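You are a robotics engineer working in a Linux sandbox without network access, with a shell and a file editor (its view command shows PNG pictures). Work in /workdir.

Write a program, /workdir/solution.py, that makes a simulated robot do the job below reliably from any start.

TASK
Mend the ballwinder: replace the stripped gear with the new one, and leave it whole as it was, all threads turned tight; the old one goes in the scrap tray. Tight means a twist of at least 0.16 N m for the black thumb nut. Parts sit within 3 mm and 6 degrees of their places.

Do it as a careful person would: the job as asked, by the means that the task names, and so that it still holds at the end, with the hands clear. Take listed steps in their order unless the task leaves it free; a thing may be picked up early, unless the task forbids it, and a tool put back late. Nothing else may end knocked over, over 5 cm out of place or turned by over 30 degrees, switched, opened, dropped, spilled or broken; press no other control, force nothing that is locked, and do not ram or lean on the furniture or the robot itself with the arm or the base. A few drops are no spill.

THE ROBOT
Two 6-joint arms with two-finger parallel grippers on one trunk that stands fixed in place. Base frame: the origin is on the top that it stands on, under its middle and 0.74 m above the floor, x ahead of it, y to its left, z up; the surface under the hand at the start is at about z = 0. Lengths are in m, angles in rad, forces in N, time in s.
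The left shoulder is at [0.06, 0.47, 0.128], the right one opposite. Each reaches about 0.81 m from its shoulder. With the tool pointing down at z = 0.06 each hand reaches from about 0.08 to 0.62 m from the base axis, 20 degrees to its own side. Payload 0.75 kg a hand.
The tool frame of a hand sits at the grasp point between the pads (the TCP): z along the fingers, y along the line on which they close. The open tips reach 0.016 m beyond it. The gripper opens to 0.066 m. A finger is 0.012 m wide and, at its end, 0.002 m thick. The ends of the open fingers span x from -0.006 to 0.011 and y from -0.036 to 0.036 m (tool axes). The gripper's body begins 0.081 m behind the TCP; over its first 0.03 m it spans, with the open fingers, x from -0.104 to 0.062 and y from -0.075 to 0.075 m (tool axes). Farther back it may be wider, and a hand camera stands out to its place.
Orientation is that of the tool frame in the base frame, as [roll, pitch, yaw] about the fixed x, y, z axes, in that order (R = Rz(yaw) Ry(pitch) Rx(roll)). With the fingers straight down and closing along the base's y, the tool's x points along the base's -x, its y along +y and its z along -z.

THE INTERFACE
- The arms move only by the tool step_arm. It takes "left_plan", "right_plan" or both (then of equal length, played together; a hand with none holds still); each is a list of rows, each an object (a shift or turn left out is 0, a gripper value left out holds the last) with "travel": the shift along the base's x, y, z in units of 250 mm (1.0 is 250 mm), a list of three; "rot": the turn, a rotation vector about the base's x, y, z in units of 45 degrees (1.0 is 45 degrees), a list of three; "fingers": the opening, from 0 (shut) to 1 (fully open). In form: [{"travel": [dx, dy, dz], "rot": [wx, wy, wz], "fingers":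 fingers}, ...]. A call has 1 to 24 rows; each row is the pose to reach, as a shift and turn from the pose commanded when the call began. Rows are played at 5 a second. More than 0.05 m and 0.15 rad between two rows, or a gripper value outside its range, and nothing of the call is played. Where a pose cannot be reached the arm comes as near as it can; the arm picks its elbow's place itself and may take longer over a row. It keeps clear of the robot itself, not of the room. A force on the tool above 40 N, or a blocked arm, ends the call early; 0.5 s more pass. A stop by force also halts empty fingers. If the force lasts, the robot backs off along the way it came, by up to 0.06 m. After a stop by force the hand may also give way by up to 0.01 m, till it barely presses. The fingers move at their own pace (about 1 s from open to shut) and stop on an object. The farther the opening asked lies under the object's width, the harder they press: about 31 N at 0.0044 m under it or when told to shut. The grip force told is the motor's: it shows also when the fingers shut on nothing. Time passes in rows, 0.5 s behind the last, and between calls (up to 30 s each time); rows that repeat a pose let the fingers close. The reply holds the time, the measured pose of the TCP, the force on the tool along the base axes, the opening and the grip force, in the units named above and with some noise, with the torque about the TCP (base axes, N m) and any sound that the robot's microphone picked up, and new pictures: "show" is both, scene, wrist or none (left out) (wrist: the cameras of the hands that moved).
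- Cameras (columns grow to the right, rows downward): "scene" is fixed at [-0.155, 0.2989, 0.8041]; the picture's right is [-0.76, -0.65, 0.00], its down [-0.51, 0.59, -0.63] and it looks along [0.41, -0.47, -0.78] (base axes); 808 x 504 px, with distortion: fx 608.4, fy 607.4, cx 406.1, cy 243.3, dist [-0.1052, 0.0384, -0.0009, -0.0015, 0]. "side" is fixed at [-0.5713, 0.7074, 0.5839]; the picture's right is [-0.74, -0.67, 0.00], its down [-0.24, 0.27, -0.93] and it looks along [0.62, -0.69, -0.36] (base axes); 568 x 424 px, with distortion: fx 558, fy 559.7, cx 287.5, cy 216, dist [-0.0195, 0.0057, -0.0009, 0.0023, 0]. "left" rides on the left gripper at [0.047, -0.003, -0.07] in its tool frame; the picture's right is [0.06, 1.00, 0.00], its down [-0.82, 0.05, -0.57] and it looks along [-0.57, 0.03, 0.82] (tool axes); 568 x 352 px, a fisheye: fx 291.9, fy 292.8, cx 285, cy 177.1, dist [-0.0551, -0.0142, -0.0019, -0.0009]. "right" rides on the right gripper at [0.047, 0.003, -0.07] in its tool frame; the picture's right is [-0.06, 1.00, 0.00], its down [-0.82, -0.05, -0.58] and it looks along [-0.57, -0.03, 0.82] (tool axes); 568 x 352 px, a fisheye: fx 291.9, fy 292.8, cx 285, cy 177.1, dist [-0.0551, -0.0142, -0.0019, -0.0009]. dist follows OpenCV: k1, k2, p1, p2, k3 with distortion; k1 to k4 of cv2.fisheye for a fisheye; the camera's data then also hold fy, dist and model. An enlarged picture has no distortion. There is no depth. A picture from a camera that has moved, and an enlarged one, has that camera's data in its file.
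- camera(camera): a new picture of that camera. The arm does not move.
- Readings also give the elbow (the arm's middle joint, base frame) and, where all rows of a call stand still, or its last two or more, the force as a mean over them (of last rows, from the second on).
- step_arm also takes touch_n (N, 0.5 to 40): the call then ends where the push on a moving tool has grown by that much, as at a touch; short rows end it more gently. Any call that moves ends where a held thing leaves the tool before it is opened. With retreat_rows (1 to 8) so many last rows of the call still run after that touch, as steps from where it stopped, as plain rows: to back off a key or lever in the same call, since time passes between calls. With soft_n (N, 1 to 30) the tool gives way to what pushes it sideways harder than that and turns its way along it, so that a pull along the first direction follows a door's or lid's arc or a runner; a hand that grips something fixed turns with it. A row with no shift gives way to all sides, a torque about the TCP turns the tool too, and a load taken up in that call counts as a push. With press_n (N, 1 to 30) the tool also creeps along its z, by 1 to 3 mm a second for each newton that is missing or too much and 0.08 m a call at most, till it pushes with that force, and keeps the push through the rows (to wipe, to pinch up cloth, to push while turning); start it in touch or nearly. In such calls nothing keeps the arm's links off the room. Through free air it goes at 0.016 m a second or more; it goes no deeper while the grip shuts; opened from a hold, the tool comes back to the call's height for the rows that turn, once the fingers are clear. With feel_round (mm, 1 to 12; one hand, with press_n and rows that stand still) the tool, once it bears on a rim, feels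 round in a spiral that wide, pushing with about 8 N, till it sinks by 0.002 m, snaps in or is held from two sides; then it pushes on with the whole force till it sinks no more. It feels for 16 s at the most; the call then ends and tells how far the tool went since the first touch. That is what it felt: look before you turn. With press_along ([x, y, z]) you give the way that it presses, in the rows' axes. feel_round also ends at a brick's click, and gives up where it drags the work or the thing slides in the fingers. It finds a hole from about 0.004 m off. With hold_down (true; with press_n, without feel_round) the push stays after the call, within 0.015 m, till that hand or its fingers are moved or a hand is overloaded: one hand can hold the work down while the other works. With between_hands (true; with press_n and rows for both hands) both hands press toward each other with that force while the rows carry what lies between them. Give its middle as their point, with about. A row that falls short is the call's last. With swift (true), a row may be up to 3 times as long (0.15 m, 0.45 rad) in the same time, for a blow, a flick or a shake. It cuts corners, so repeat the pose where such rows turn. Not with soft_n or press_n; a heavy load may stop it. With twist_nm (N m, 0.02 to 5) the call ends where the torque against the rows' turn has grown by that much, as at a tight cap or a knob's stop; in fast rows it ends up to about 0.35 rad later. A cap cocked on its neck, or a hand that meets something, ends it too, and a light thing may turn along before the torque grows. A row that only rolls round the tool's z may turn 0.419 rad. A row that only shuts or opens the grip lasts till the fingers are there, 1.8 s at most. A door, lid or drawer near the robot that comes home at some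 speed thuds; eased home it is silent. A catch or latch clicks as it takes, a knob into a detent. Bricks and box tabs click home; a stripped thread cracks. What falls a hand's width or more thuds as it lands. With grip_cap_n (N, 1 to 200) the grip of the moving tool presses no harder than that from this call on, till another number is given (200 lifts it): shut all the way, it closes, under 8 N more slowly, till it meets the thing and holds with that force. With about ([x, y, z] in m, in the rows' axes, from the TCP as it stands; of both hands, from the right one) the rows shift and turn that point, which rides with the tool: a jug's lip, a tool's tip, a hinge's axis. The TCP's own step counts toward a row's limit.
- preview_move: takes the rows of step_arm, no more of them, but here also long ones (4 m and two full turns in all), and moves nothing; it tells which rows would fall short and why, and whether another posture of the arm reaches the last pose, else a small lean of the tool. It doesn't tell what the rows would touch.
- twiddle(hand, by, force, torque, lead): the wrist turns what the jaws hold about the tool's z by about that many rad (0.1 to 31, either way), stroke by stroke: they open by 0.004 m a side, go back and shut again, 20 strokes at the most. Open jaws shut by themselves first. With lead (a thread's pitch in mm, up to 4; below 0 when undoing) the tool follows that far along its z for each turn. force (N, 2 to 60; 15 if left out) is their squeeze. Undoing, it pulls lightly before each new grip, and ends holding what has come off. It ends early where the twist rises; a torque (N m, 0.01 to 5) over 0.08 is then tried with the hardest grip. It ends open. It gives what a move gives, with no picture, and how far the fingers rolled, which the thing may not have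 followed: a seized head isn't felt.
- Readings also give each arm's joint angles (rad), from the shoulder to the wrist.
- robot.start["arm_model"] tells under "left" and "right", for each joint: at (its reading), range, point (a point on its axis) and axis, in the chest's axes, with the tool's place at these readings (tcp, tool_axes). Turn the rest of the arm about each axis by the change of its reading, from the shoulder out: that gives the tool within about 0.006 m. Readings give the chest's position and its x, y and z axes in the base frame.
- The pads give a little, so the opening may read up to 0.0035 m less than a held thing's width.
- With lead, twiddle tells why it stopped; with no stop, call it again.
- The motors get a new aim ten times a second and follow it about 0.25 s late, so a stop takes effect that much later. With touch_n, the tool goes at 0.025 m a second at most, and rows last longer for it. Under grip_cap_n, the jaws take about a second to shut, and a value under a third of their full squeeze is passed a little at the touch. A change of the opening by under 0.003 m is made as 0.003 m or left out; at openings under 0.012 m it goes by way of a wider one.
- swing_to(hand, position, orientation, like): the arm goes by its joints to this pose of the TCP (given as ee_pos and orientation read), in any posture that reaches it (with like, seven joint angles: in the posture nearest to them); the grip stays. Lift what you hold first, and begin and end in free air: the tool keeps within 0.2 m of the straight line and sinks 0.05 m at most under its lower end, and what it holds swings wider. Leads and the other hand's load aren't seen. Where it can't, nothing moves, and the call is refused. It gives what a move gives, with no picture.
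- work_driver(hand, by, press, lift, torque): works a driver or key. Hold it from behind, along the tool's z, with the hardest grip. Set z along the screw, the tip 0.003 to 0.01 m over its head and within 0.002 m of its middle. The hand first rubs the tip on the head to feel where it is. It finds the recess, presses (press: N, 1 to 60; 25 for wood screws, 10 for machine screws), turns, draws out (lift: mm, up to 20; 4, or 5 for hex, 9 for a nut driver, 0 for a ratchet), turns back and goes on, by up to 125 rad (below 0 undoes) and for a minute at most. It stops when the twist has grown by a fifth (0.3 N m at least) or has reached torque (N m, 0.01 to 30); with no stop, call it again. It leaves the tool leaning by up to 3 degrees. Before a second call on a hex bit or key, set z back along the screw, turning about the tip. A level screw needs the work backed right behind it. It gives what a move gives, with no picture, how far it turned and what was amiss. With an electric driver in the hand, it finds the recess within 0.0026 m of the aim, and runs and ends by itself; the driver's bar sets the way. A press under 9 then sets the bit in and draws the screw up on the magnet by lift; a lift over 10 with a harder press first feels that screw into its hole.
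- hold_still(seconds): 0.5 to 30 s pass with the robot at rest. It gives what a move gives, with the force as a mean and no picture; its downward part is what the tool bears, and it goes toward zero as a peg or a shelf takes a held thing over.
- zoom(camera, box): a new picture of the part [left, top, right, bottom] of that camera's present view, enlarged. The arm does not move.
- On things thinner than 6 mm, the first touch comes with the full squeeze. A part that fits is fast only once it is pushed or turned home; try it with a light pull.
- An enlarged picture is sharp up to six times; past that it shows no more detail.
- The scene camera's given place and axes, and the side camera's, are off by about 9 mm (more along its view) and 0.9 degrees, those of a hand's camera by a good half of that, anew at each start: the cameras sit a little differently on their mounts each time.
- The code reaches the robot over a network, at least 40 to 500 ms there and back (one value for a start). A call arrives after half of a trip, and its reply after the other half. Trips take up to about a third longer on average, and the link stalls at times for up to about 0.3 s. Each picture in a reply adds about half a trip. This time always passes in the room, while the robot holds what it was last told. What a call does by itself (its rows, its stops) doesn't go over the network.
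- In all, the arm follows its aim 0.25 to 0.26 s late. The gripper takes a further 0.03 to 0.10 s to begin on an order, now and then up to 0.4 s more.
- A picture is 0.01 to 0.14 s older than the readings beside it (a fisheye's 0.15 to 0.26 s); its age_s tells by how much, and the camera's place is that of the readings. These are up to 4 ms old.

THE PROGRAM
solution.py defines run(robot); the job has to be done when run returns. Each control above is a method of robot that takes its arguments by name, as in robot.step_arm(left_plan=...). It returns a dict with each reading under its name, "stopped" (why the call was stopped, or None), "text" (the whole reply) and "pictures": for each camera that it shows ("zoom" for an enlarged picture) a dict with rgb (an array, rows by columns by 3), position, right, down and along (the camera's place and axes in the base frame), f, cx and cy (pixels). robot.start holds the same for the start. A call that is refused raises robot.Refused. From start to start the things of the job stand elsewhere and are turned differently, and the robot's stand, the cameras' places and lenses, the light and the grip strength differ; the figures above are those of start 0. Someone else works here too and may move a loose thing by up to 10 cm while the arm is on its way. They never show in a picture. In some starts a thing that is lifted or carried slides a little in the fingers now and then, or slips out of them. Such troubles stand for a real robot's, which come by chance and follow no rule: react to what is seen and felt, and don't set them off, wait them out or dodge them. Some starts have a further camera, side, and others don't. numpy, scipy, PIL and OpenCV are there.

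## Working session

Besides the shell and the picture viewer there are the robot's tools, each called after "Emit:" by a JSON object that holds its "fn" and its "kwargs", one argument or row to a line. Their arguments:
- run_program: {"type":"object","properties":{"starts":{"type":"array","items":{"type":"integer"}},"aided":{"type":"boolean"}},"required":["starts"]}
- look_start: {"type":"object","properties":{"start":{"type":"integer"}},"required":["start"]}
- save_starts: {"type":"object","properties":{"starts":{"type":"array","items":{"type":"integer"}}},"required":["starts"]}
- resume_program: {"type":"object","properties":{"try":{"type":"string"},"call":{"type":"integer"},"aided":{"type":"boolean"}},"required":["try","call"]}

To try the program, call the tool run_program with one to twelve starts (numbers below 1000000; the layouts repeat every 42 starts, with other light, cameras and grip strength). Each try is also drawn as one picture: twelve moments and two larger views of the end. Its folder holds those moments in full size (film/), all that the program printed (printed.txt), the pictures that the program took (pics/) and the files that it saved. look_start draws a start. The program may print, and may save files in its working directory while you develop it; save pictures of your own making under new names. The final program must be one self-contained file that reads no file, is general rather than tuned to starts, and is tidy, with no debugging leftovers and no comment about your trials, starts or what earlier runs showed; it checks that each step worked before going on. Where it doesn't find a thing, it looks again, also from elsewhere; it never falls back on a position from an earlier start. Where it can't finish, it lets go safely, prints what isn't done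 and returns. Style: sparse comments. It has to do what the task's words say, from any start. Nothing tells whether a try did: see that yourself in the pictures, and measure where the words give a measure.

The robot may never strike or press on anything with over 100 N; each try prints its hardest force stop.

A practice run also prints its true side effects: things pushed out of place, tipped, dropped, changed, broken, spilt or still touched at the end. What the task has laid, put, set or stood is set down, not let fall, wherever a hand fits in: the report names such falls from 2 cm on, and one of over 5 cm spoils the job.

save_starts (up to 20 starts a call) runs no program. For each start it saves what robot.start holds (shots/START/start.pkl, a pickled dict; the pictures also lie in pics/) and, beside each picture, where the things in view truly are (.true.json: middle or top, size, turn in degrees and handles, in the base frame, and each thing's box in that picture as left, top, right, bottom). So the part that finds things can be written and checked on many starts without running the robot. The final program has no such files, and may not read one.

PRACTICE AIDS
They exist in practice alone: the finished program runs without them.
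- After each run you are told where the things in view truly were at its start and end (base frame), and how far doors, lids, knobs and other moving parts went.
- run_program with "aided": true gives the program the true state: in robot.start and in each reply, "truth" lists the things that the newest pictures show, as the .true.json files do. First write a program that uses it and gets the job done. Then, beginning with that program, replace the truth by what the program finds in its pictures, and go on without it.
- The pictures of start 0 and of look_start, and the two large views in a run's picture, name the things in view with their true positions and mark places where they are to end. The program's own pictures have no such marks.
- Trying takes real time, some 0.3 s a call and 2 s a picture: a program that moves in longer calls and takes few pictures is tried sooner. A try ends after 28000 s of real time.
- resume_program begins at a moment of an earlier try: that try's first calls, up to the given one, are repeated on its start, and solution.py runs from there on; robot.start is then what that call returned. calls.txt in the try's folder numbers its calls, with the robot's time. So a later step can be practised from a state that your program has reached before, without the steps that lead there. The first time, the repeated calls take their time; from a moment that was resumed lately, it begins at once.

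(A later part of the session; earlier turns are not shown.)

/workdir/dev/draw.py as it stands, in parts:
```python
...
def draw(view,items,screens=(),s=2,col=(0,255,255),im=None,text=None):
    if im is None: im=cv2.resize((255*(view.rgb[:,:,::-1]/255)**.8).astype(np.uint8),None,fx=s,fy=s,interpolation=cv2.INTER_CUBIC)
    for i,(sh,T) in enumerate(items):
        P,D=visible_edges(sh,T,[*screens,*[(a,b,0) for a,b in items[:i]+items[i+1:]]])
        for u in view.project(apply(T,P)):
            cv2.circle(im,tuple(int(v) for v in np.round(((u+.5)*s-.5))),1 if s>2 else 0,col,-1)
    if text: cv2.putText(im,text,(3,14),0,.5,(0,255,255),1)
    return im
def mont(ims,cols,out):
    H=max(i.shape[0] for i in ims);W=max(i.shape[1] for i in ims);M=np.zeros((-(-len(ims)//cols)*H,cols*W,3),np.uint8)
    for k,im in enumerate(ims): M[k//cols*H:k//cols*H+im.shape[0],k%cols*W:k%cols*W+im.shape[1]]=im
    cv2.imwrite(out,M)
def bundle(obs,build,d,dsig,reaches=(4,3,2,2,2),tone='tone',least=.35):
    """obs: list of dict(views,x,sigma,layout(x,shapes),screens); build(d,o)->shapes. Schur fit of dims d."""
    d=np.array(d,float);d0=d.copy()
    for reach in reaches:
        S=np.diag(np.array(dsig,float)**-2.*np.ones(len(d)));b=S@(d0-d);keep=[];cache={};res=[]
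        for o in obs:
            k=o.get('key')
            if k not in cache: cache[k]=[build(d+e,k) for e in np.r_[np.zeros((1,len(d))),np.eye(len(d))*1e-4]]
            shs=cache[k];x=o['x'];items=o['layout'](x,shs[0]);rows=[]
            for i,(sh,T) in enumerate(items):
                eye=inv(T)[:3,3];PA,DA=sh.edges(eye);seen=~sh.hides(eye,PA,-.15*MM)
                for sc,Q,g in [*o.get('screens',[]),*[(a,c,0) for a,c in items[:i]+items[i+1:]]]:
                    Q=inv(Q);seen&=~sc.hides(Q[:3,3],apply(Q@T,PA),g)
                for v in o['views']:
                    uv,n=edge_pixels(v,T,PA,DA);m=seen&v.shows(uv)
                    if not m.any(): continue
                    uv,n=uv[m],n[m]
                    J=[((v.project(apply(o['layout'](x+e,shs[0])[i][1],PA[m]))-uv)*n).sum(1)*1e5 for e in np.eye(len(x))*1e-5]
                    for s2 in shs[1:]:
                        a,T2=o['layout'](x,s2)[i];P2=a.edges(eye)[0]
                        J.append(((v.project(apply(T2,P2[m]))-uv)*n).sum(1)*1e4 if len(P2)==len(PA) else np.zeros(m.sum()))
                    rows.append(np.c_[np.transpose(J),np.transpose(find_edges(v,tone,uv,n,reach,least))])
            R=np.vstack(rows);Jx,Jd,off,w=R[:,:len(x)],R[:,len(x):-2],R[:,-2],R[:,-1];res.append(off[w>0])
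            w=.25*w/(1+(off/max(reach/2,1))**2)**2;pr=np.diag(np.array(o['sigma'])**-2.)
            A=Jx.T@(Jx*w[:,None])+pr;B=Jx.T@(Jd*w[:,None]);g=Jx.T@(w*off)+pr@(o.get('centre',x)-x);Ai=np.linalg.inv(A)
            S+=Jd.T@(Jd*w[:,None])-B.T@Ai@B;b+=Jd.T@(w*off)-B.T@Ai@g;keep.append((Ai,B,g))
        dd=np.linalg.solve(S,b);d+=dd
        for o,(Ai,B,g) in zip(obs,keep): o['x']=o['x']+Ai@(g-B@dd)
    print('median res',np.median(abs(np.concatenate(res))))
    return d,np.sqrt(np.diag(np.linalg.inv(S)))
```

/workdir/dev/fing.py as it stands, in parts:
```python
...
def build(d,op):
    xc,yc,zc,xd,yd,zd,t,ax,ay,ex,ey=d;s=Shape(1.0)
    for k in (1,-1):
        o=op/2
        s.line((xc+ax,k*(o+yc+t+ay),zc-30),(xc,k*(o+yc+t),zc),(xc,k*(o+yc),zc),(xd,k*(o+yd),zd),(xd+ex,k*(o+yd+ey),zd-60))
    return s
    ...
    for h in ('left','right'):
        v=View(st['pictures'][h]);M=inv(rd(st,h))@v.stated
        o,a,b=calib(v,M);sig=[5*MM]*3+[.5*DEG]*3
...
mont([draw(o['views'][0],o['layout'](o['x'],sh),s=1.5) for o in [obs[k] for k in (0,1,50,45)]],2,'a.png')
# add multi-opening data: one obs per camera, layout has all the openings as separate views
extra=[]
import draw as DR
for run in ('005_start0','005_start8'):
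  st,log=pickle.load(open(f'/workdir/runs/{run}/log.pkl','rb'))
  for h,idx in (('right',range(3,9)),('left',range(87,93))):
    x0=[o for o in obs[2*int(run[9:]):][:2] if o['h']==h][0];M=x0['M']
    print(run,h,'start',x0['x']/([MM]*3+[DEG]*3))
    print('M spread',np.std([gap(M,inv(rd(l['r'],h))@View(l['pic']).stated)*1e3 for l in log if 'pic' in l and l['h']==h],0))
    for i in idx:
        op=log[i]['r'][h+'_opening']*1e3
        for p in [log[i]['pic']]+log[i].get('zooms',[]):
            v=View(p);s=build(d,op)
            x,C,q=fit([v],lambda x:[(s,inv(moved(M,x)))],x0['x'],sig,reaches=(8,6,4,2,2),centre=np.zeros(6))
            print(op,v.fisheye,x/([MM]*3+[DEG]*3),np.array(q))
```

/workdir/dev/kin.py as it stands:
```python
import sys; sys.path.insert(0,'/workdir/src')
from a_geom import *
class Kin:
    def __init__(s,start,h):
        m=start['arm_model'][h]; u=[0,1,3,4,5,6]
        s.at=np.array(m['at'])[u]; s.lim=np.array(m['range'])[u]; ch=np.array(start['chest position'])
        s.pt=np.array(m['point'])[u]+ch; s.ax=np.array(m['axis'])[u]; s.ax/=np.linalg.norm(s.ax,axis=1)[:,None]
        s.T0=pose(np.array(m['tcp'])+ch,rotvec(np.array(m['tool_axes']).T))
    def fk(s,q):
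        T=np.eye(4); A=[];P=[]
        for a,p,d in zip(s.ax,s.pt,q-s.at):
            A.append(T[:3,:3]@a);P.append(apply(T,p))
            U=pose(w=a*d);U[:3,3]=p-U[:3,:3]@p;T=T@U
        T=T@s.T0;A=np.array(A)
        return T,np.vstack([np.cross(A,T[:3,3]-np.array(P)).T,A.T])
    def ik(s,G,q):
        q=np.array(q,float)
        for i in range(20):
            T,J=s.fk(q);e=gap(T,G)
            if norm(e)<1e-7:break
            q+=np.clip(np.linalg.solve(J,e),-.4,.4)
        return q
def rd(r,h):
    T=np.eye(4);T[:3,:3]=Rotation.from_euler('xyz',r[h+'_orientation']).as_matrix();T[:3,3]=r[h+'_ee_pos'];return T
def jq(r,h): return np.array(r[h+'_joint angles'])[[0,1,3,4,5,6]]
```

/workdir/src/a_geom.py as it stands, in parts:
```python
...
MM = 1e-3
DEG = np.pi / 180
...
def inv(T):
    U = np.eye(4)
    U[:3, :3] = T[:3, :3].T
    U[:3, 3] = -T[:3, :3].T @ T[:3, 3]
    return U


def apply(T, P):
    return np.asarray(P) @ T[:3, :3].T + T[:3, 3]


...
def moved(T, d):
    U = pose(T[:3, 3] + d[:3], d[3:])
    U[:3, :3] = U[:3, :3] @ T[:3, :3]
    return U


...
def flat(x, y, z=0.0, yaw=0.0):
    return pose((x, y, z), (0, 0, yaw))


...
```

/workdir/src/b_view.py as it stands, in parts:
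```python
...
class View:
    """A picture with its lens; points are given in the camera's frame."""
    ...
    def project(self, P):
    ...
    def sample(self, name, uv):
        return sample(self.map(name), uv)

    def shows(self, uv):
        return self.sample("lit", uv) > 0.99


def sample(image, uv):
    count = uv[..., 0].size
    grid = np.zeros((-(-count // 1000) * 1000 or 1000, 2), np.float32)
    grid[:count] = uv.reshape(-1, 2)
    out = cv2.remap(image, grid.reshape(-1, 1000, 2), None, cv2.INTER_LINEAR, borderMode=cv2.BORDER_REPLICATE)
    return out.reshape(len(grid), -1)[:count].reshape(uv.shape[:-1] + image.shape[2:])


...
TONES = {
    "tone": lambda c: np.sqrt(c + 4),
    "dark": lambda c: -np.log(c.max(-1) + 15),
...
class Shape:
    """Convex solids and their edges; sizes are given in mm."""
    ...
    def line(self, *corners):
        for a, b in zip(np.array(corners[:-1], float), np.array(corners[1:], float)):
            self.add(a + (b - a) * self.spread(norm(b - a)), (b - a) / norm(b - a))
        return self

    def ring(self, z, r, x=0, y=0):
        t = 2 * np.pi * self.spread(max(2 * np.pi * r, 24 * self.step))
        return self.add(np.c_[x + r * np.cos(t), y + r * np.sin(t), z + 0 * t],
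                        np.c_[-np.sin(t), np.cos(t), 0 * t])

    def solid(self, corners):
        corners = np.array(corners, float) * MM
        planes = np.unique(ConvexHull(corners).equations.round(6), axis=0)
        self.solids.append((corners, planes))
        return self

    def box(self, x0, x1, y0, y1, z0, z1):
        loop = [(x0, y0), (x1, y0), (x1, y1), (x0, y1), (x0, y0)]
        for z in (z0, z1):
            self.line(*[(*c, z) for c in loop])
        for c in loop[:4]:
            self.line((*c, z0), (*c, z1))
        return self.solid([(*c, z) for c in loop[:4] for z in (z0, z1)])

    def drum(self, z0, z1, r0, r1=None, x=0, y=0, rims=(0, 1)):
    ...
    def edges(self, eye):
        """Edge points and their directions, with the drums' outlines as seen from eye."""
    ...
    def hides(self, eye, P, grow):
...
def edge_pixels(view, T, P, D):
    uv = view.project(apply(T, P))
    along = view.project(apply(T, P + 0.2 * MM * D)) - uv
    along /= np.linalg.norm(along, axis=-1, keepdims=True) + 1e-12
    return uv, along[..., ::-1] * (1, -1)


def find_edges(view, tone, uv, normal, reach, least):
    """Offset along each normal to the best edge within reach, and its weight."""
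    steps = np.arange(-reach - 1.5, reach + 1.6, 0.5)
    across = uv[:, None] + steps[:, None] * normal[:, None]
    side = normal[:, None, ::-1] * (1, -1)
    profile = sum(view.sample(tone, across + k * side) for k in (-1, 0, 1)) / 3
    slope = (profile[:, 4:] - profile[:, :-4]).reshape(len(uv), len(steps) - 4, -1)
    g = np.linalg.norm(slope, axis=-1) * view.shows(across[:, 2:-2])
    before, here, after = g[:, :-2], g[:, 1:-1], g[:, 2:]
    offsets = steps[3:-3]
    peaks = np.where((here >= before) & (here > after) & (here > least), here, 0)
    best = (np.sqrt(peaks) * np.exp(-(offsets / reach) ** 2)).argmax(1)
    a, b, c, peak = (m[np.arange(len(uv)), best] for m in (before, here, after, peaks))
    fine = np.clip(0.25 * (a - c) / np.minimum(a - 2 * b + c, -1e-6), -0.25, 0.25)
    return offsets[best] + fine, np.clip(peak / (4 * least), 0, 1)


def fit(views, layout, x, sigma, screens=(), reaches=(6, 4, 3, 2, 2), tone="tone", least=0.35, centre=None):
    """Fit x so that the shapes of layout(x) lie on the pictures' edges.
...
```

```bash
cd /workdir; python3 - <<'E'
import re
s=open('src/b_view.py').read()
s=s.replace('"tone": lambda c: np.sqrt(c + 4),','"tone": lambda c: c,')
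s=s.replace('''    slope = (profile''','''    if tone == "tone":
        profile /= 2 * np.sqrt(profile.mean((1, 2), keepdims=True) + 10)
    slope = (profile''')
open('src/b_view.py','w').write(s)
s=open('dev/draw.py').read()
a=s.index("            k=o.get('key')");b=s.index("            R=np.vstack(rows)")
s=s[:a]+'''            rows=[];x=o['x']
            for v in o['views']:
                k=getattr(v,'key',None)
                if k not in cache: cache[k]=[build(d+e,k) for e in np.r_[np.zeros((1,len(d))),np.eye(len(d))*1e-4]]
                shs=cache[k];items=o['layout'](x,shs[0]);nud=[o['layout'](x+e,shs[0]) for e in np.eye(len(x))*1e-5]
                for i,(sh,T) in enumerate(items):
                    eye=inv(T)[:3,3];PA,DA=sh.edges(eye);seen=~sh.hides(eye,PA,-.15*MM)
                    for sc,Q,g in [*o.get('screens',[]),*[(a,c,0) for a,c in items[:i]+items[i+1:]]]:
                        Q=inv(Q);seen&=~sc.hides(Q[:3,3],apply(Q@T,PA),g)
                    uv,n=edge_pixels(v,T,PA,DA);m=seen&v.shows(uv)
                    if not m.any(): continue
                    uv,n=uv[m],n[m]
                    J=[((v.project(apply(e[i][1],PA[m]))-uv)*n).sum(1)*1e5 for e in nud]
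                    for s2 in shs[1:]:
                        a,T2=o['layout'](x,s2)[i];P2=a.edges(eye)[0]
                        J.append(((v.project(apply(T2,P2[m]))-uv)*n).sum(1)*1e4 if len(P2)==len(PA) else np.zeros(m.sum()))
                    rows.append(np.c_[np.transpose(J),np.transpose(find_edges(v,tone,uv,n,reach,least))])
'''+s[b:]
open('dev/draw.py','w').write(s)
s=open('dev/fing.py').read()
s=s[:s.index('# add multi')]+'''
ex=[]
for run in ('005_start0','005_start8'):
  st,log=pickle.load(open(f'/workdir/runs/{run}/log.pkl','rb'))
  for h,idx in (('right',range(3,9)),('left',range(87,93))):
    o=[o for o in obs[2*int(run[9:]):][:2] if o['h']==h][0];ex.append(o)
    for i in idx:
        for p in [log[i]['pic']]+log[i].get('zooms',[]):
            v=View(p);v.key=log[i]['r'][h+'_opening']*1e3;o['views'].append(v)
d,e=bundle(obs,build,d,[5,3,.1,5,3,3,1,5,5,5,5],(8,6,6,4,4,3,3,2,2,2,2));print(d,e)
X=np.array([o['x'] for o in obs])/([MM]*3+[DEG]*3);print(X.mean(0),X.std(0),abs(X).max(0))
for o in ex[:3]:
    print('joint',o['x']/([MM]*3+[DEG]*3))
    for v in o['views']:
        s=build(d,v.key);x,C,q=fit([v],lambda x:o['layout'](x,s),o['x'],sig,reaches=(4,2,2),centre=np.zeros(6))
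        print('%.1f'%v.key,v.fisheye,x/([MM]*3+[DEG]*3),np.array(q))
o=ex[1]
mont([draw(v,o['layout'](o['x'],build(d,v.key)),s=1.5) for v in o['views'][5:9]],2,'a.png')
'''
s=s.replace("v=View(st['pictures'][h]);","v=View(st['pictures'][h]);v.key=66;").replace("if i<3","if i<0")
open('dev/fing.py','w').write(s)
E
cd dev; python3 fing.py
```

```text
median res 0.08279768377542496
[  8.91   0.05  15.99  -0.82  -0.14  15.57   1.55   6.2   12.25 -20.09   5.11] [0.49 0.15 0.1  0.53 0.19 0.34 0.14 0.16 0.55 0.56 0.29]
[-0.07  0.07  0.65 -0.09  0.   -0.02] [4.42 3.01 5.76 0.3  0.23 0.26] [10.31  8.71 17.62  0.9   0.55  0.67]
[ 46.2   -3.11 -71.02 -28.06 -26.44  83.61] [0.4  0.17 0.38 0.07 0.07 0.06]
[ 47.22   3.7  -69.75 -26.86 -28.52  90.2 ] [0.5  0.14 0.63 0.08 0.07 0.06]
median res 0.10283787548542023
[  9.05  -0.02  15.95  -0.72  -0.15  15.6    1.58   5.9   13.27 -22.17   6.22] [0.46 0.03 0.1  0.46 0.02 0.18 0.08 0.07 0.21 0.13 0.06]
[-0.    0.08  0.69 -0.08  0.   -0.02] [4.57 3.14 5.7  0.32 0.21 0.27] [11.27  8.98 17.55  0.93  0.54  0.68]
joint [-4.47  1.19  7.04  0.28  0.27  0.17]
66.0 True [-4.39  1.21  7.19  0.19  0.18  0.21] [[211 216]]
66.0 True [-4.34  1.23  7.21  0.19  0.12  0.23] [[214 216]]
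49.9 True [-4.45  1.24  7.39  0.19  0.14  0.24] [[211 211]]
33.0 True [-4.36  1.28  7.23  0.21  0.12  0.25] [[209 209]]
33.0 False [-4.19  1.39  6.94  0.32  0.16  0.38] [[116 116]]
16.9 True [-4.64  1.1   7.91  0.16  0.11  0.14] [[206 206]]
16.9 False [-4.42  0.97  7.27  0.18  0.18  0.11] [[117 139]]
5.9 True [-3.82  0.92  5.9   0.02  0.09 -0.01] [[207 208]]
5.9 False [-4.52  0.69  7.62  0.06  0.15 -0.06] [[121 151]]
65.8 True [-4.35  1.24  7.18  0.2   0.13  0.23] [[216 216]]
joint [ 5.8   0.71 -8.65 -0.22 -0.16 -0.26]
66.0 True [ 5.79  1.   -8.67 -0.21 -0.18 -0.1 ] [[217 218]]
66.0 True [ 5.82  1.02 -8.76 -0.21 -0.2  -0.08] [[218 218]]
49.9 True [ 5.66  1.04 -8.54 -0.22 -0.16 -0.08] [[218 218]]
33.0 True [ 5.7   1.06 -8.71 -0.19 -0.13 -0.09] [[217 218]]
33.0 False [ 5.95  0.58 -9.01 -0.25 -0.15 -0.28] [[151 151]]
16.9 True [ 5.1   1.09 -7.35 -0.2  -0.1  -0.09] [[217 218]]
16.9 False [ 5.62  0.57 -8.21 -0.24 -0.16 -0.33] [[170 172]]
5.9 True [ 2.59  1.39 -1.66 -0.14 -0.09  0.04] [[216 218]]
5.9 False [ 4.39  1.11 -5.64 -0.11 -0.11 -0.02] [[131 170]]
66.0 True [ 5.83  1.03 -8.75 -0.21 -0.21 -0.08] [[218 218]]
joint [-2.7  -2.61  0.77 -0.55 -0.03  0.09]
66.0 True [-2.62 -2.32  1.02 -0.48 -0.14  0.21] [[203 218]]
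66.0 True [-2.64 -2.2   1.01 -0.47 -0.14  0.26] [[215 218]]
50.1 True [-2.57 -2.25  0.85 -0.51 -0.14  0.28] [[215 218]]
33.0 True [-2.71 -2.27  1.16 -0.53 -0.13  0.32] [[216 218]]
33.0 False [-2.5  -2.24  0.74 -0.45 -0.1   0.4 ] [[130 130]]
17.1 True [-2.64 -2.2   0.9  -0.5  -0.1   0.38] [[217 217]]
17.1 False [-2.26 -2.01  0.07 -0.4  -0.08  0.59] [[150 155]]
6.0 True [-3.23 -2.34  1.95 -0.53 -0.01  0.3 ] [[215 215]]
6.0 False [-2.43 -2.56  0.36 -0.56 -0.09  0.21] [[132 166]]
66.0 True [-2.65 -2.21  1.   -0.48 -0.13  0.25] [[214 218]]
```

View /workdir/dev/a.png

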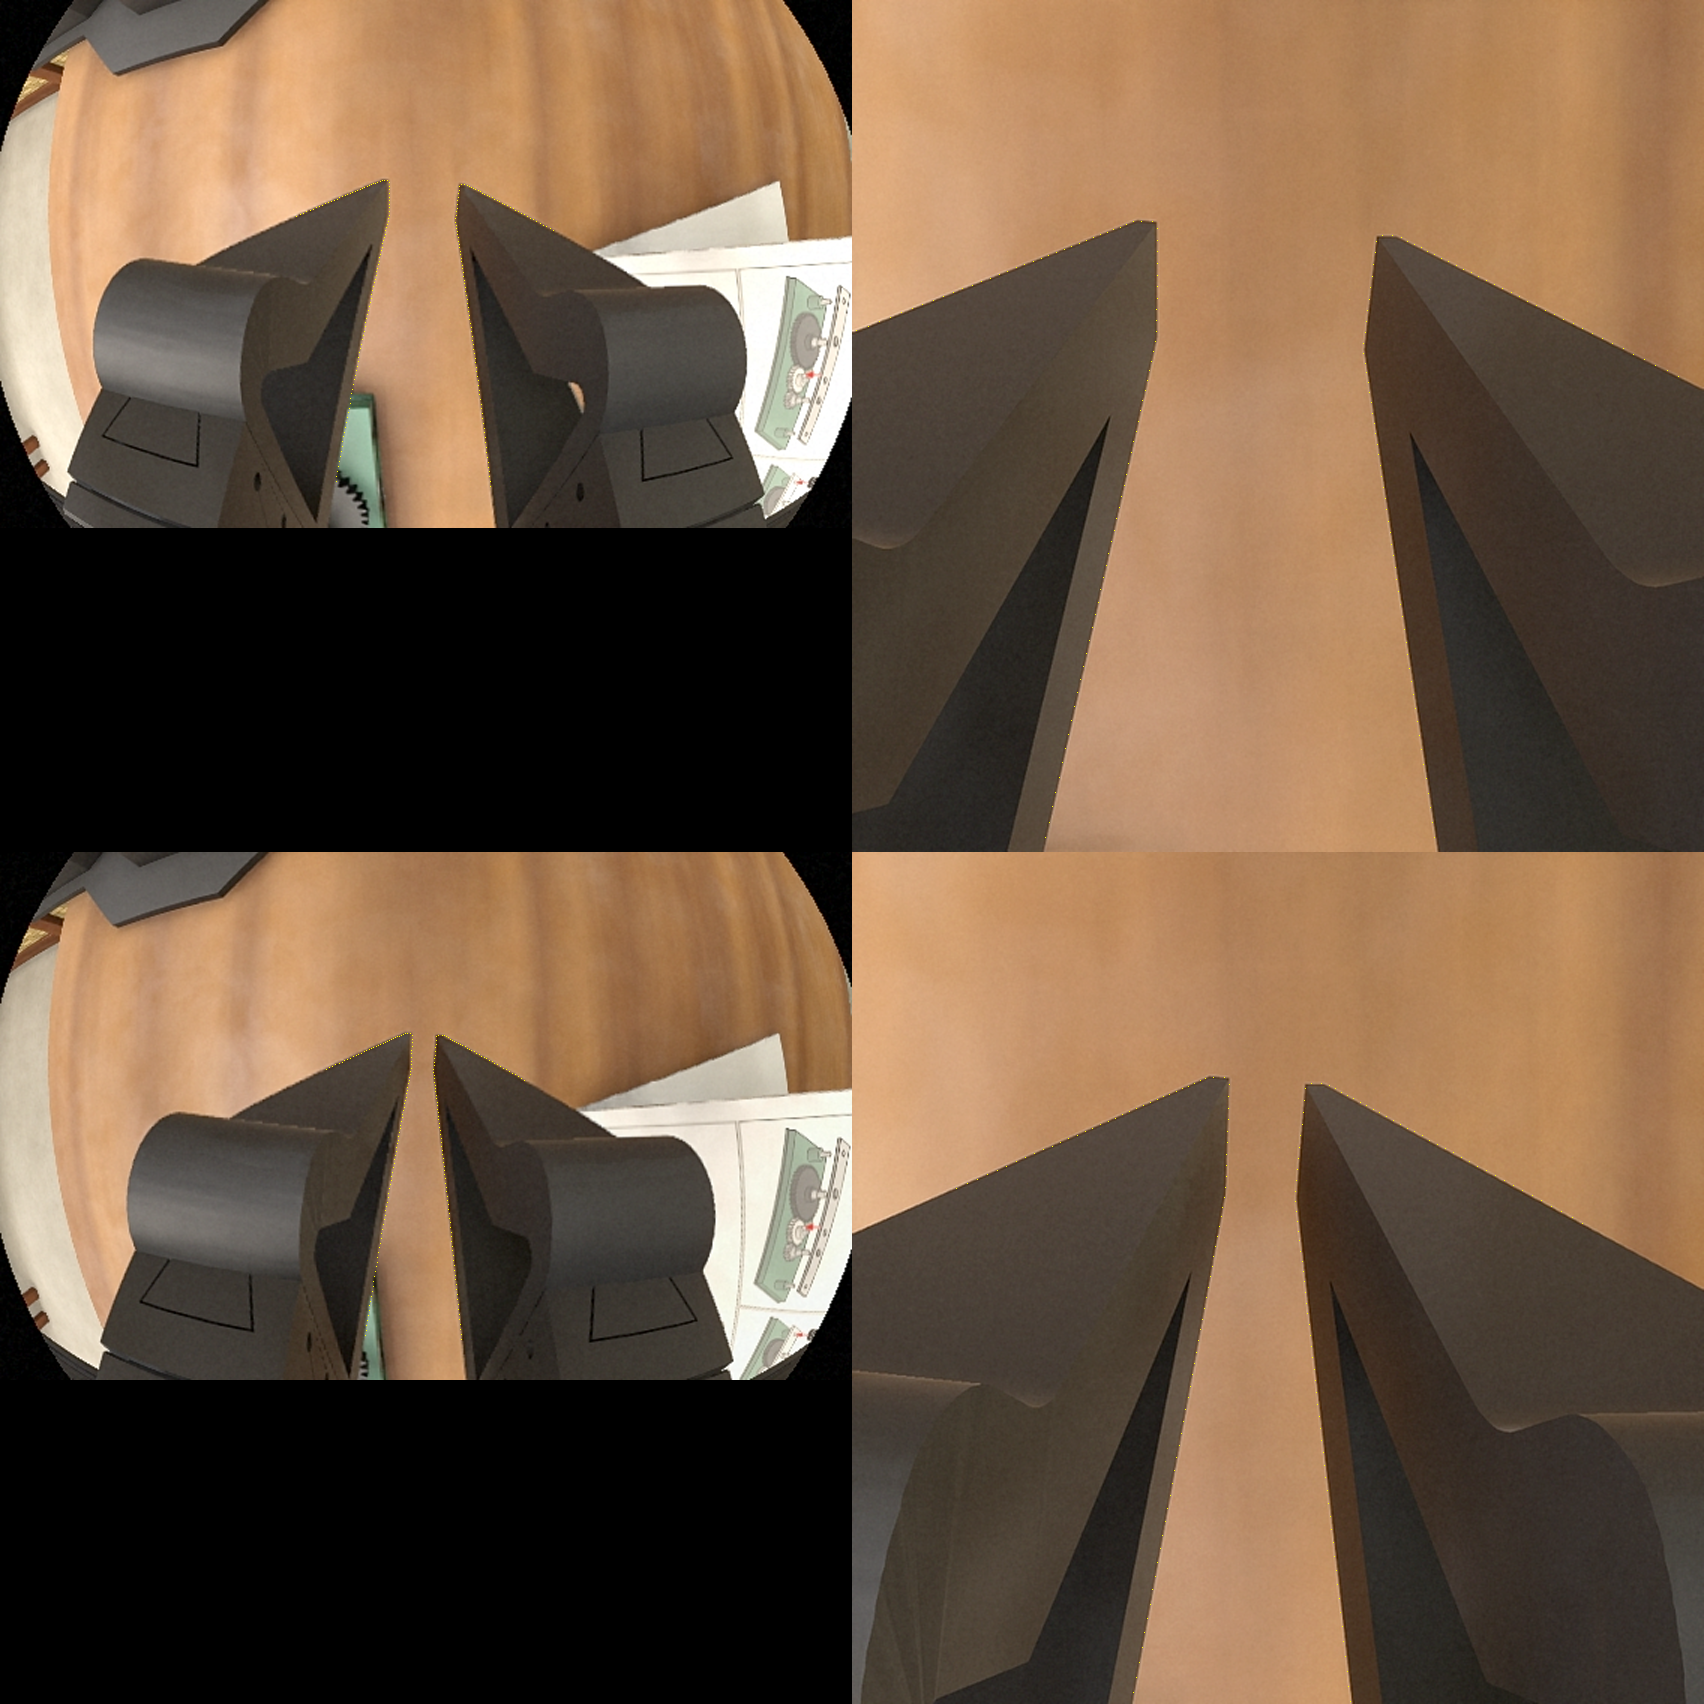

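```bash
cd /workdir; cat > src/c_shapes.py <<'E'
from b_view import *  # BUILD


def fingers(opening):
    shape = Shape(1.0)
    for side in (1, -1):
        flip = np.array([1, side, 1])
        root = np.array([0, opening / MM / 2, 0])
        shape.line(*(root + [(14.95, 14.83, -14.05), (9.05, 1.56, 15.95), (9.05, -0.02, 15.95),
                             (-0.72, -0.15, 15.6), (-22.89, 6.07, -44.4)]) * flip)
        shape.solid((root + [(9.05, 0, 15.95), (9.05, 1.5, 15.95), (-0.7, -0.1, 15.6), (-0.7, 1.5, 15.6),
                             (22.7, 32.3, -54), (22.7, 7.3, -54), (-26.3, 7.2, -54), (-26.3, 32, -54)]) * flip)
        shape.solid((root + [(x, y, z) for x in (12, 28) for y in (6, 26) for z in (-38, -62)]) * flip)
    return shape


def find_mount(views, opening, stated):
    """The hand camera's true pose in the tool frame, from the outline of the fingers."""
    shape, view = fingers(opening), views[0]
    P, D = shape.points[::3], shape.tangents[::3]
    inward = 5 * edge_pixels(view, inv(stated), P, D)[1] * np.sign(P[:, 1:2])
    shifts = np.mgrid[-18:19:2, -16:17:2, -24:25:3].reshape(3, -1).T * MM
    uv = view.project(apply(inv(stated), P - shifts[:, None]))
    contrast = np.clip(view.sample("dark", uv + inward) - view.sample("dark", uv - inward), -0.7, 0.7)
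    x, _, [(matched, count)] = fit(views, lambda x: [(shape, inv(moved(stated, x)))],
                                   np.r_[shifts[contrast.mean(1).argmax()], 0, 0, 0],
                                   [6 * MM] * 3 + [0.35 * DEG] * 3, reaches=(10, 6, 4, 2, 2), centre=np.zeros(6))
    return moved(stated, x) if matched > 0.7 * count else None
E
cat > dev/wind.py <<'E'
from kin import *; from draw import *; from c_shapes import *; import pickle,json
np.set_printoptions(precision=2,suppress=True,linewidth=200)
D=dict(zl=3,bx=117,by=45,zt=17,px=114,py=14,rn=12.3,zn=60,rh=3,ch=19,cz1=62,cf=24,cz2=66,c0=16.5,c1=13,cz3=137,kr=10,kz=71,ka=8,kl=51,kn=9,ky=43,rp=8)
S=dict(px=.3,py=.3)
def build(d,k=None):
    g=type('g',(),dict(zip(D,d)))
    base=Shape(2).box(-118,118,-46,46,0,g.zl).box(-g.bx,g.bx,-g.by,g.by,g.zl,g.zt).drum(g.zt,39,g.rp,x=100,rims=(0,)).drum(g.zt,39,g.rp,x=-100,rims=(0,))
    for x,r in ((-47,39),(9,23),(41,15)): base.solid([(x+r*np.cos(a),r*np.sin(a),z) for z in (17,28) for a in np.arange(20)*np.pi/10])
    pl=Shape().box(-g.px,g.px,-g.py,g.py,39,45)
    nut=Shape()
    for x in (-100,100): nut.drum(45,g.zn,g.rn,x=x).ring(g.zn,g.rh,x)
    cone=Shape().drum(49,g.cz1,g.ch,x=41,rims=(0,)).drum(g.cz1,g.cz2,g.cf,x=41).drum(g.cz2,g.cz3,g.c0,g.c1,x=41,rims=(1,))
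    cr=Shape().drum(49,g.kz,g.kr,x=-47).box(-47-g.ka,-47+g.ka,-g.kl,0,g.kz-5,g.kz-.1).drum(g.kz,94,g.kn,x=-47,y=-g.ky,rims=())
    return [base,pl,nut,cone,cr]
d=np.array(list(D.values()),float);shs=build(d);obs=[]
rim=Shape(3).box(-117.5,117.5,-45.5,45.5,0,17)
for run,W in (('005_start0',flat(.14,.05,0,-np.pi/2)),('005_start8',flat(.11,-.05,0,np.pi/2))):
  st,log=pickle.load(open(f'/workdir/runs/{run}/log.pkl','rb'))
  for h in ('right','left'):
    v=View(st['pictures'][h]);M0=inv(rd(st,h))@v.stated;M=find_mount([v],.066,M0);x=np.zeros(6)
    for i,l in enumerate(log):
        if l['h']!=h or 'pic' not in l or i%84<10: continue
        v=View(l['pic']);T=v.stated@inv(M0);sc=[(fingers(.066),inv(M),1.5*MM)];sig=[10*MM]*3+[4*DEG]*3
        cam=lambda x,T=T,M=M,W=W:inv(moved(T,x)@M)@W
        x,C,q=fit([v],lambda x:[(rim,cam(x))],x,sig,sc,(30,20,12,6),'green',.2,np.zeros(6))
        lay=lambda x,shs,cam=cam:[(s,cam(x)) for s in shs]
        x,C,q=fit([v],lambda x:lay(x,shs),x,sig,sc,(5,3,2),centre=np.zeros(6))
        q=np.array(q)
        if q[:2,0].sum()<.5*q[:2,1].sum() or q[:2,0].sum()<100: print('bad',run,i,q.T.ravel());x=np.zeros(6);continue
        obs.append(dict(views=[v]+[View(z) for z in l.get('zooms',[])],x=x,sigma=sig,centre=np.zeros(6),layout=lay,screens=sc,tag=(run,h,i),q=jq(l['r'],h),T=T,r=l['r']))
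d,e=bundle(obs[::1],build,d,[S.get(k,3) for k in D],(4,3,2,2));print({k:(round(a,2),round(b,2)) for k,a,b in zip(D,d.tolist(),e.tolist())})
for o in obs:
    if o['tag'][2]%84<25 or o['tag'][2]%84%10==9: print(o['tag'][0][-1],o['tag'][1:],o['x']/([MM]*3+[DEG]*3),o['q'])
pickle.dump([{k:o[k] for k in ('x','tag','q','T','r')} for o in obs],open('obs.pkl','wb'))
shs=build(d)
mont([draw(o['views'][0],o['layout'](o['x'],shs),o['screens'],s=1.5) for o in [obs[k] for k in (0,3,12,28)]],2,'a.png')
E
cd dev; time python3 wind.py
```

```text
bad 005_start0 21 [227  32  30  45  24 470  94 123 204  85]
bad 005_start0 22 [227  15  15  18   0 393 169 121 117   0]
bad 005_start0 106 [269  36  28   0  33 408 251 122   0 119]
bad 005_start8 21 [103  37  18 101  56 201 236 114 307 219]
median res 0.370526485145092
{'zl': (2.23, 0.08), 'bx': (116.57, 0.04), 'by': (44.77, 0.02), 'zt': (16.53, 0.06), 'px': (114.52, 0.05), 'py': (14.12, 0.01), 'rn': (12.2, 0.02), 'zn': (59.59, 0.06), 'rh': (3.11, 0.04), 'ch': (19.22, 0.04), 'cz1': (62.2, 0.15), 'cf': (24.32, 0.03), 'cz2': (66.91, 0.08), 'c0': (16.34, 0.05), 'c1': (12.85, 0.03), 'cz3': (137.74, 0.1), 'kr': (9.87, 0.03), 'kz': (69.98, 0.07), 'ka': (6.93, 0.04), 'kl': (49.76, 0.08), 'kn': (8.18, 0.03), 'ky': (43.15, 0.04), 'rp': (7.79, 0.08)}
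0 ('right', 10) [10.82 -7.85  5.68 -2.1  -1.85  0.88] [ 1.34  0.06  1.65  0.02  1.44 -0.24]
0 ('right', 11) [ 8.54 -8.76  3.55 -1.85 -1.97  0.49] [ 1.4   0.41  1.17  0.02  1.57 -0.18]
0 ('right', 12) [ 7.68 -2.47  3.43 -1.78 -2.02 -0.43] [ 1.4   0.42  1.14  0.02  1.6  -0.7 ]
0 ('right', 13) [ 5.35 -2.48  6.01 -1.45 -2.43 -0.87] [ 1.4   0.43  1.12  0.02  1.62 -1.22]
0 ('right', 14) [ 7.83 -2.41  4.8  -1.94 -1.91  1.65] [ 1.4   0.44  1.13  0.02  1.59 -0.18]
0 ('right', 15) [ 8.02 -1.79  2.73 -1.79 -1.93  1.67] [1.4  0.44 1.15 0.01 1.58 0.35]
0 ('right', 16) [ 8.76 -1.16  2.97 -1.21 -2.25  1.49] [1.4  0.43 1.16 0.   1.57 0.88]
0 ('right', 17) [ 6.18 -1.09  4.01 -1.12 -2.13 -1.32] [ 1.41  0.77  0.57 -0.04  2.15 -0.16]
0 ('right', 18) [ 4.21  5.23  7.82 -3.95 -2.35  1.27] [ 1.2   0.14  1.56  0.01  1.47 -0.37]
0 ('right', 19) [11.93 -1.4   8.88 -2.05 -1.6   1.54] [ 1.31  0.    2.    0.01  1.16 -0.27]
0 ('right', 20) [ 8.01 -4.66  6.15 -1.89 -1.53  2.07] [ 1.31  0.05  2.1   0.02  0.99 -0.27]
0 ('right', 23) [ 7.98 -2.79 -4.14 -1.78 -1.69  1.75] [ 1.35  0.15  1.84  0.02  1.18 -0.23]
0 ('right', 24) [ 7.3  -6.96  2.39 -1.71 -1.9   1.56] [ 1.36  0.21  1.72  0.02  1.21 -0.21]
0 ('right', 29) [ 7.25 -3.17  2.31 -1.88 -1.78  1.7 ] [ 1.34  0.21  1.74  0.02  1.21 -0.24]
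0 ('right', 39) [ 8.24 -3.38  2.44 -1.91 -1.72  1.69] [ 1.38  0.21  1.75  0.02  1.2  -0.2 ]
0 ('right', 49) [ 8.31 -3.56  2.96 -1.85 -1.77  1.54] [ 1.36  0.22  1.71  0.02  1.21 -0.21]
0 ('right', 59) [ 7.54 -2.6   3.02 -1.91 -1.74  1.69] [ 1.36  0.18  1.78  0.02  1.2  -0.22]
0 ('right', 69) [ 7.92 -2.86  2.6  -1.72 -1.75  1.55] [ 1.36  0.19  1.74  0.02  1.23 -0.22]
0 ('right', 79) [ 7.66 -3.25  3.43 -1.88 -1.76  1.67] [ 1.36  0.2   1.76  0.02  1.18 -0.22]
0 ('left', 94) [12.3   6.02  1.74  3.04 -3.97 -4.44] [ 1.26 -0.24  1.97  0.02  1.42 -0.31]
0 ('left', 95) [ 8.96  4.37 -0.81  3.14 -4.01 -4.48] [ 1.34  0.07  1.65  0.02  1.44 -0.23]
0 ('left', 96) [ 8.68  2.48 -1.7   2.71 -4.22 -5.07] [1.35 0.07 1.64 0.01 1.44 0.3 ]
0 ('left', 97) [ 8.49  1.71 -1.77  2.71 -4.48 -5.25] [1.36 0.07 1.64 0.   1.43 0.83]
0 ('left', 98) [ 8.47  1.33 -0.34  2.99 -4.16 -3.75] [ 1.35  0.07  1.64  0.02  1.44 -0.22]
0 ('left', 99) [ 8.02  2.65  0.17  2.38 -4.32 -4.45] [ 1.35  0.08  1.63  0.02  1.45 -0.75]
0 ('left', 100) [ 7.94  3.24  1.01  2.08 -4.34 -3.89] [ 1.35  0.08  1.63  0.02  1.46 -1.26]
0 ('left', 101) [ 8.2   0.09  0.96  1.82 -3.37 -5.36] [ 1.38  0.3   1.36 -0.05  1.83 -0.2 ]
0 ('left', 102) [ 6.88  6.02  1.78  2.88 -4.6  -4.44] [ 1.08 -0.15  1.9   0.02  1.42 -0.49]
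0 ('left', 103) [12.36 -5.19  2.24  2.64 -3.47 -5.55] [ 1.2  -0.31  2.31  0.02  1.15 -0.38]
0 ('left', 104) [ 9.48 -6.73  3.57  2.85 -3.18 -6.3 ] [ 1.2  -0.24  2.42  0.02  0.96 -0.38]
0 ('left', 105) [-0.26 -5.39  1.92  4.94 -3.26 -6.37] [ 1.02 -0.45  2.69  0.45  0.58 -0.9 ]
0 ('left', 107) [ 9.44 -2.14 -4.2   2.52 -3.58 -5.84] [ 1.27 -0.16  2.19  0.02  1.13 -0.31]
0 ('left', 108) [ 8.67  7.47 -0.75  2.9  -3.61 -5.77] [ 1.29 -0.08  2.09  0.02  1.13 -0.29]
0 ('left', 113) [ 8.16 -1.   -1.75  2.16 -3.82 -5.73] [ 1.26 -0.09  2.11  0.02  1.13 -0.32]
0 ('left', 123) [10.23  4.59 -0.81  2.59 -3.57 -5.76] [ 1.32 -0.1   2.12  0.02  1.13 -0.26]
0 ('left', 133) [ 9.28 -2.52 -1.88  2.04 -3.67 -5.72] [ 1.28 -0.12  2.14  0.02  1.13 -0.3 ]
0 ('left', 143) [ 8.95  4.97 -1.34  2.71 -3.63 -5.74] [ 1.29 -0.08  2.09  0.02  1.13 -0.28]
0 ('left', 153) [ 9.55  4.77 -1.18  2.71 -3.57 -5.68] [ 1.29 -0.1   2.1   0.02  1.17 -0.29]
0 ('left', 163) [ 9.1  -1.91 -1.84  2.11 -3.63 -5.75] [ 1.29 -0.1   2.13  0.02  1.1  -0.29]
8 ('right', 10) [ 5.59 -5.01 -1.72 -1.65 -0.35 -0.19] [ 1.35  0.07  1.65  0.01  1.44 -0.23]
8 ('right', 11) [ 5.81 -4.72 -0.63 -1.63 -0.39 -0.26] [ 1.39  0.42  1.15  0.01  1.58 -0.18]
8 ('right', 12) [ 5.58 -4.46 -0.6  -1.9  -0.38 -0.42] [ 1.39  0.43  1.13  0.02  1.6  -0.7 ]
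8 ('right', 13) [ 4.65 -4.53 -1.4  -1.87 -0.67 -0.48] [ 1.4   0.43  1.13  0.01  1.6  -1.22]
8 ('right', 14) [ 5.85 -4.26 -0.53 -1.66 -0.44 -0.28] [ 1.4   0.43  1.14  0.02  1.59 -0.18]
8 ('right', 15) [ 5.32 -4.52  0.22 -1.55 -0.76 -0.37] [1.4  0.43 1.14 0.01 1.58 0.34]
8 ('right', 16) [ 5.71 -4.52  0.45 -1.5  -0.89 -0.36] [ 1.4   0.43  1.15 -0.    1.57  0.87]
8 ('right', 17) [ 5.22 -3.7   0.3  -1.45 -0.68 -0.85] [ 1.42  0.78  0.57 -0.04  2.15 -0.17]
8 ('right', 18) [-17.56  -4.67  14.96  -2.74  -7.87  -0.23] [ 1.2   0.15  1.55  0.01  1.47 -0.37]
8 ('right', 19) [ 5.67 -5.21 -1.26 -1.85 -0.07  0.06] [ 1.32  0.01  2.01  0.01  1.15 -0.26]
8 ('right', 20) [ 5.29 -5.36 -1.27 -1.85 -0.04  0.13] [ 1.31  0.02  2.07  0.02  1.04 -0.3 ]
8 ('right', 22) [ 4.61 -4.7  -2.32 -1.63  0.12  0.08] [ 1.3   0.    2.1   0.09  0.88 -0.41]
8 ('right', 23) [ 4.72 -4.84 -2.54 -1.77 -0.01  0.16] [ 1.3  -0.07  2.02  0.08  1.04 -0.4 ]
8 ('right', 24) [ 4.69 -5.01 -2.11 -1.94 -0.21  0.03] [ 1.32  0.    1.91  0.07  1.06 -0.37]
8 ('right', 29) [ 4.68 -4.46 -2.79 -1.76 -0.02  0.2 ] [ 1.29 -0.    1.93  0.08  1.06 -0.41]
8 ('right', 39) [ 5.35 -8.22 -3.14 -1.19  0.09 -0.01] [ 1.34 -0.01  1.94  0.07  1.06 -0.35]
8 ('right', 49) [ 4.88 -4.65 -2.49 -1.81 -0.08  0.13] [ 1.32  0.01  1.91  0.07  1.06 -0.37]
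8 ('right', 59) [ 5.26 -4.55 -2.52 -1.82 -0.09  0.2 ] [ 1.31 -0.04  1.97  0.07  1.06 -0.39]
8 ('right', 69) [ 4.83 -4.75 -2.75 -1.68 -0.06  0.11] [ 1.31 -0.03  1.93  0.07  1.09 -0.38]
8 ('right', 79) [ 4.82 -4.81 -2.68 -1.71 -0.11  0.15] [ 1.31 -0.01  1.96  0.07  1.03 -0.38]
8 ('left', 94) [-3.26 -3.55  1.63 -1.21 -0.13  1.2 ] [ 1.27 -0.24  1.97  0.02  1.41 -0.3 ]
8 ('left', 95) [-2.57  0.62 -0.68 -2.83  0.23  1.07] [ 1.35  0.07  1.64  0.02  1.44 -0.23]
8 ('left', 96) [-3.82 -0.    2.1  -2.29 -0.23  1.06] [1.35 0.08 1.63 0.01 1.44 0.3 ]
8 ('left', 97) [-2.92 -4.7   3.51 -0.61 -0.11  1.08] [ 1.36  0.08  1.63 -0.    1.43  0.83]
8 ('left', 98) [-3.17 -2.83  0.14 -1.53  0.09  1.15] [ 1.35  0.08  1.63  0.01  1.44 -0.22]
8 ('left', 99) [-1.85  0.86 -0.97 -2.85  0.5   1.04] [ 1.35  0.08  1.63  0.01  1.45 -0.74]
8 ('left', 100) [-3.94 -3.96  0.41 -1.12 -0.04  1.13] [ 1.35  0.09  1.62  0.01  1.46 -1.26]
8 ('left', 101) [-3.46 -3.94 -1.08 -1.14 -0.22  1.05] [ 1.38  0.31  1.35 -0.05  1.83 -0.19]
8 ('left', 102) [ -7.04 -14.88  12.16   0.9   -2.11   1.04] [ 1.09 -0.14  1.89  0.01  1.42 -0.48]
8 ('left', 103) [-2.84 -1.54  2.79 -0.81 -0.53  1.21] [ 1.2  -0.3   2.32  0.01  1.14 -0.37]
8 ('left', 104) [-1.85 -0.35  3.22 -0.48 -0.38  1.14] [ 1.2  -0.22  2.42  0.02  0.95 -0.37]
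8 ('left', 105) [-0.21  2.91  3.23 -0.69 -0.43  1.45] [ 1.02 -0.43  2.69  0.45  0.57 -0.9 ]
8 ('left', 106) [-2.86 -1.37  1.92 -0.74 -0.32  1.3 ] [ 1.27 -0.07  2.28  0.02  0.94 -0.31]
8 ('left', 107) [-3.43 -1.97  2.06 -0.86 -0.42  1.33] [ 1.27 -0.15  2.19  0.02  1.12 -0.3 ]
8 ('left', 108) [-3.52 -2.8   1.79 -0.8  -0.2   1.33] [ 1.3  -0.07  2.09  0.02  1.13 -0.27]
8 ('left', 113) [-2.7  -3.2   1.66 -0.74 -0.16  1.14] [ 1.26 -0.08  2.11  0.02  1.13 -0.31]
8 ('left', 123) [-3.72 -2.43  2.54 -0.69 -0.34  1.34] [ 1.32 -0.09  2.11  0.02  1.13 -0.25]
8 ('left', 133) [-3.06 -2.46  2.53 -0.76 -0.32  1.3 ] [ 1.29 -0.11  2.14  0.02  1.13 -0.29]
8 ('left', 143) [-3.3  -2.86  2.71 -0.66 -0.26  1.29] [ 1.3  -0.07  2.09  0.02  1.13 -0.27]
8 ('left', 153) [-3.23 -2.48  2.49 -0.7  -0.23  1.37] [ 1.29 -0.1   2.1   0.02  1.16 -0.28]
8 ('left', 163) [-3.07 -2.54  2.71 -0.7  -0.29  1.32] [ 1.29 -0.09  2.13  0.02  1.1  -0.28]
real	0m25.371s
user	0m25.086s
sys	0m0.484s
```

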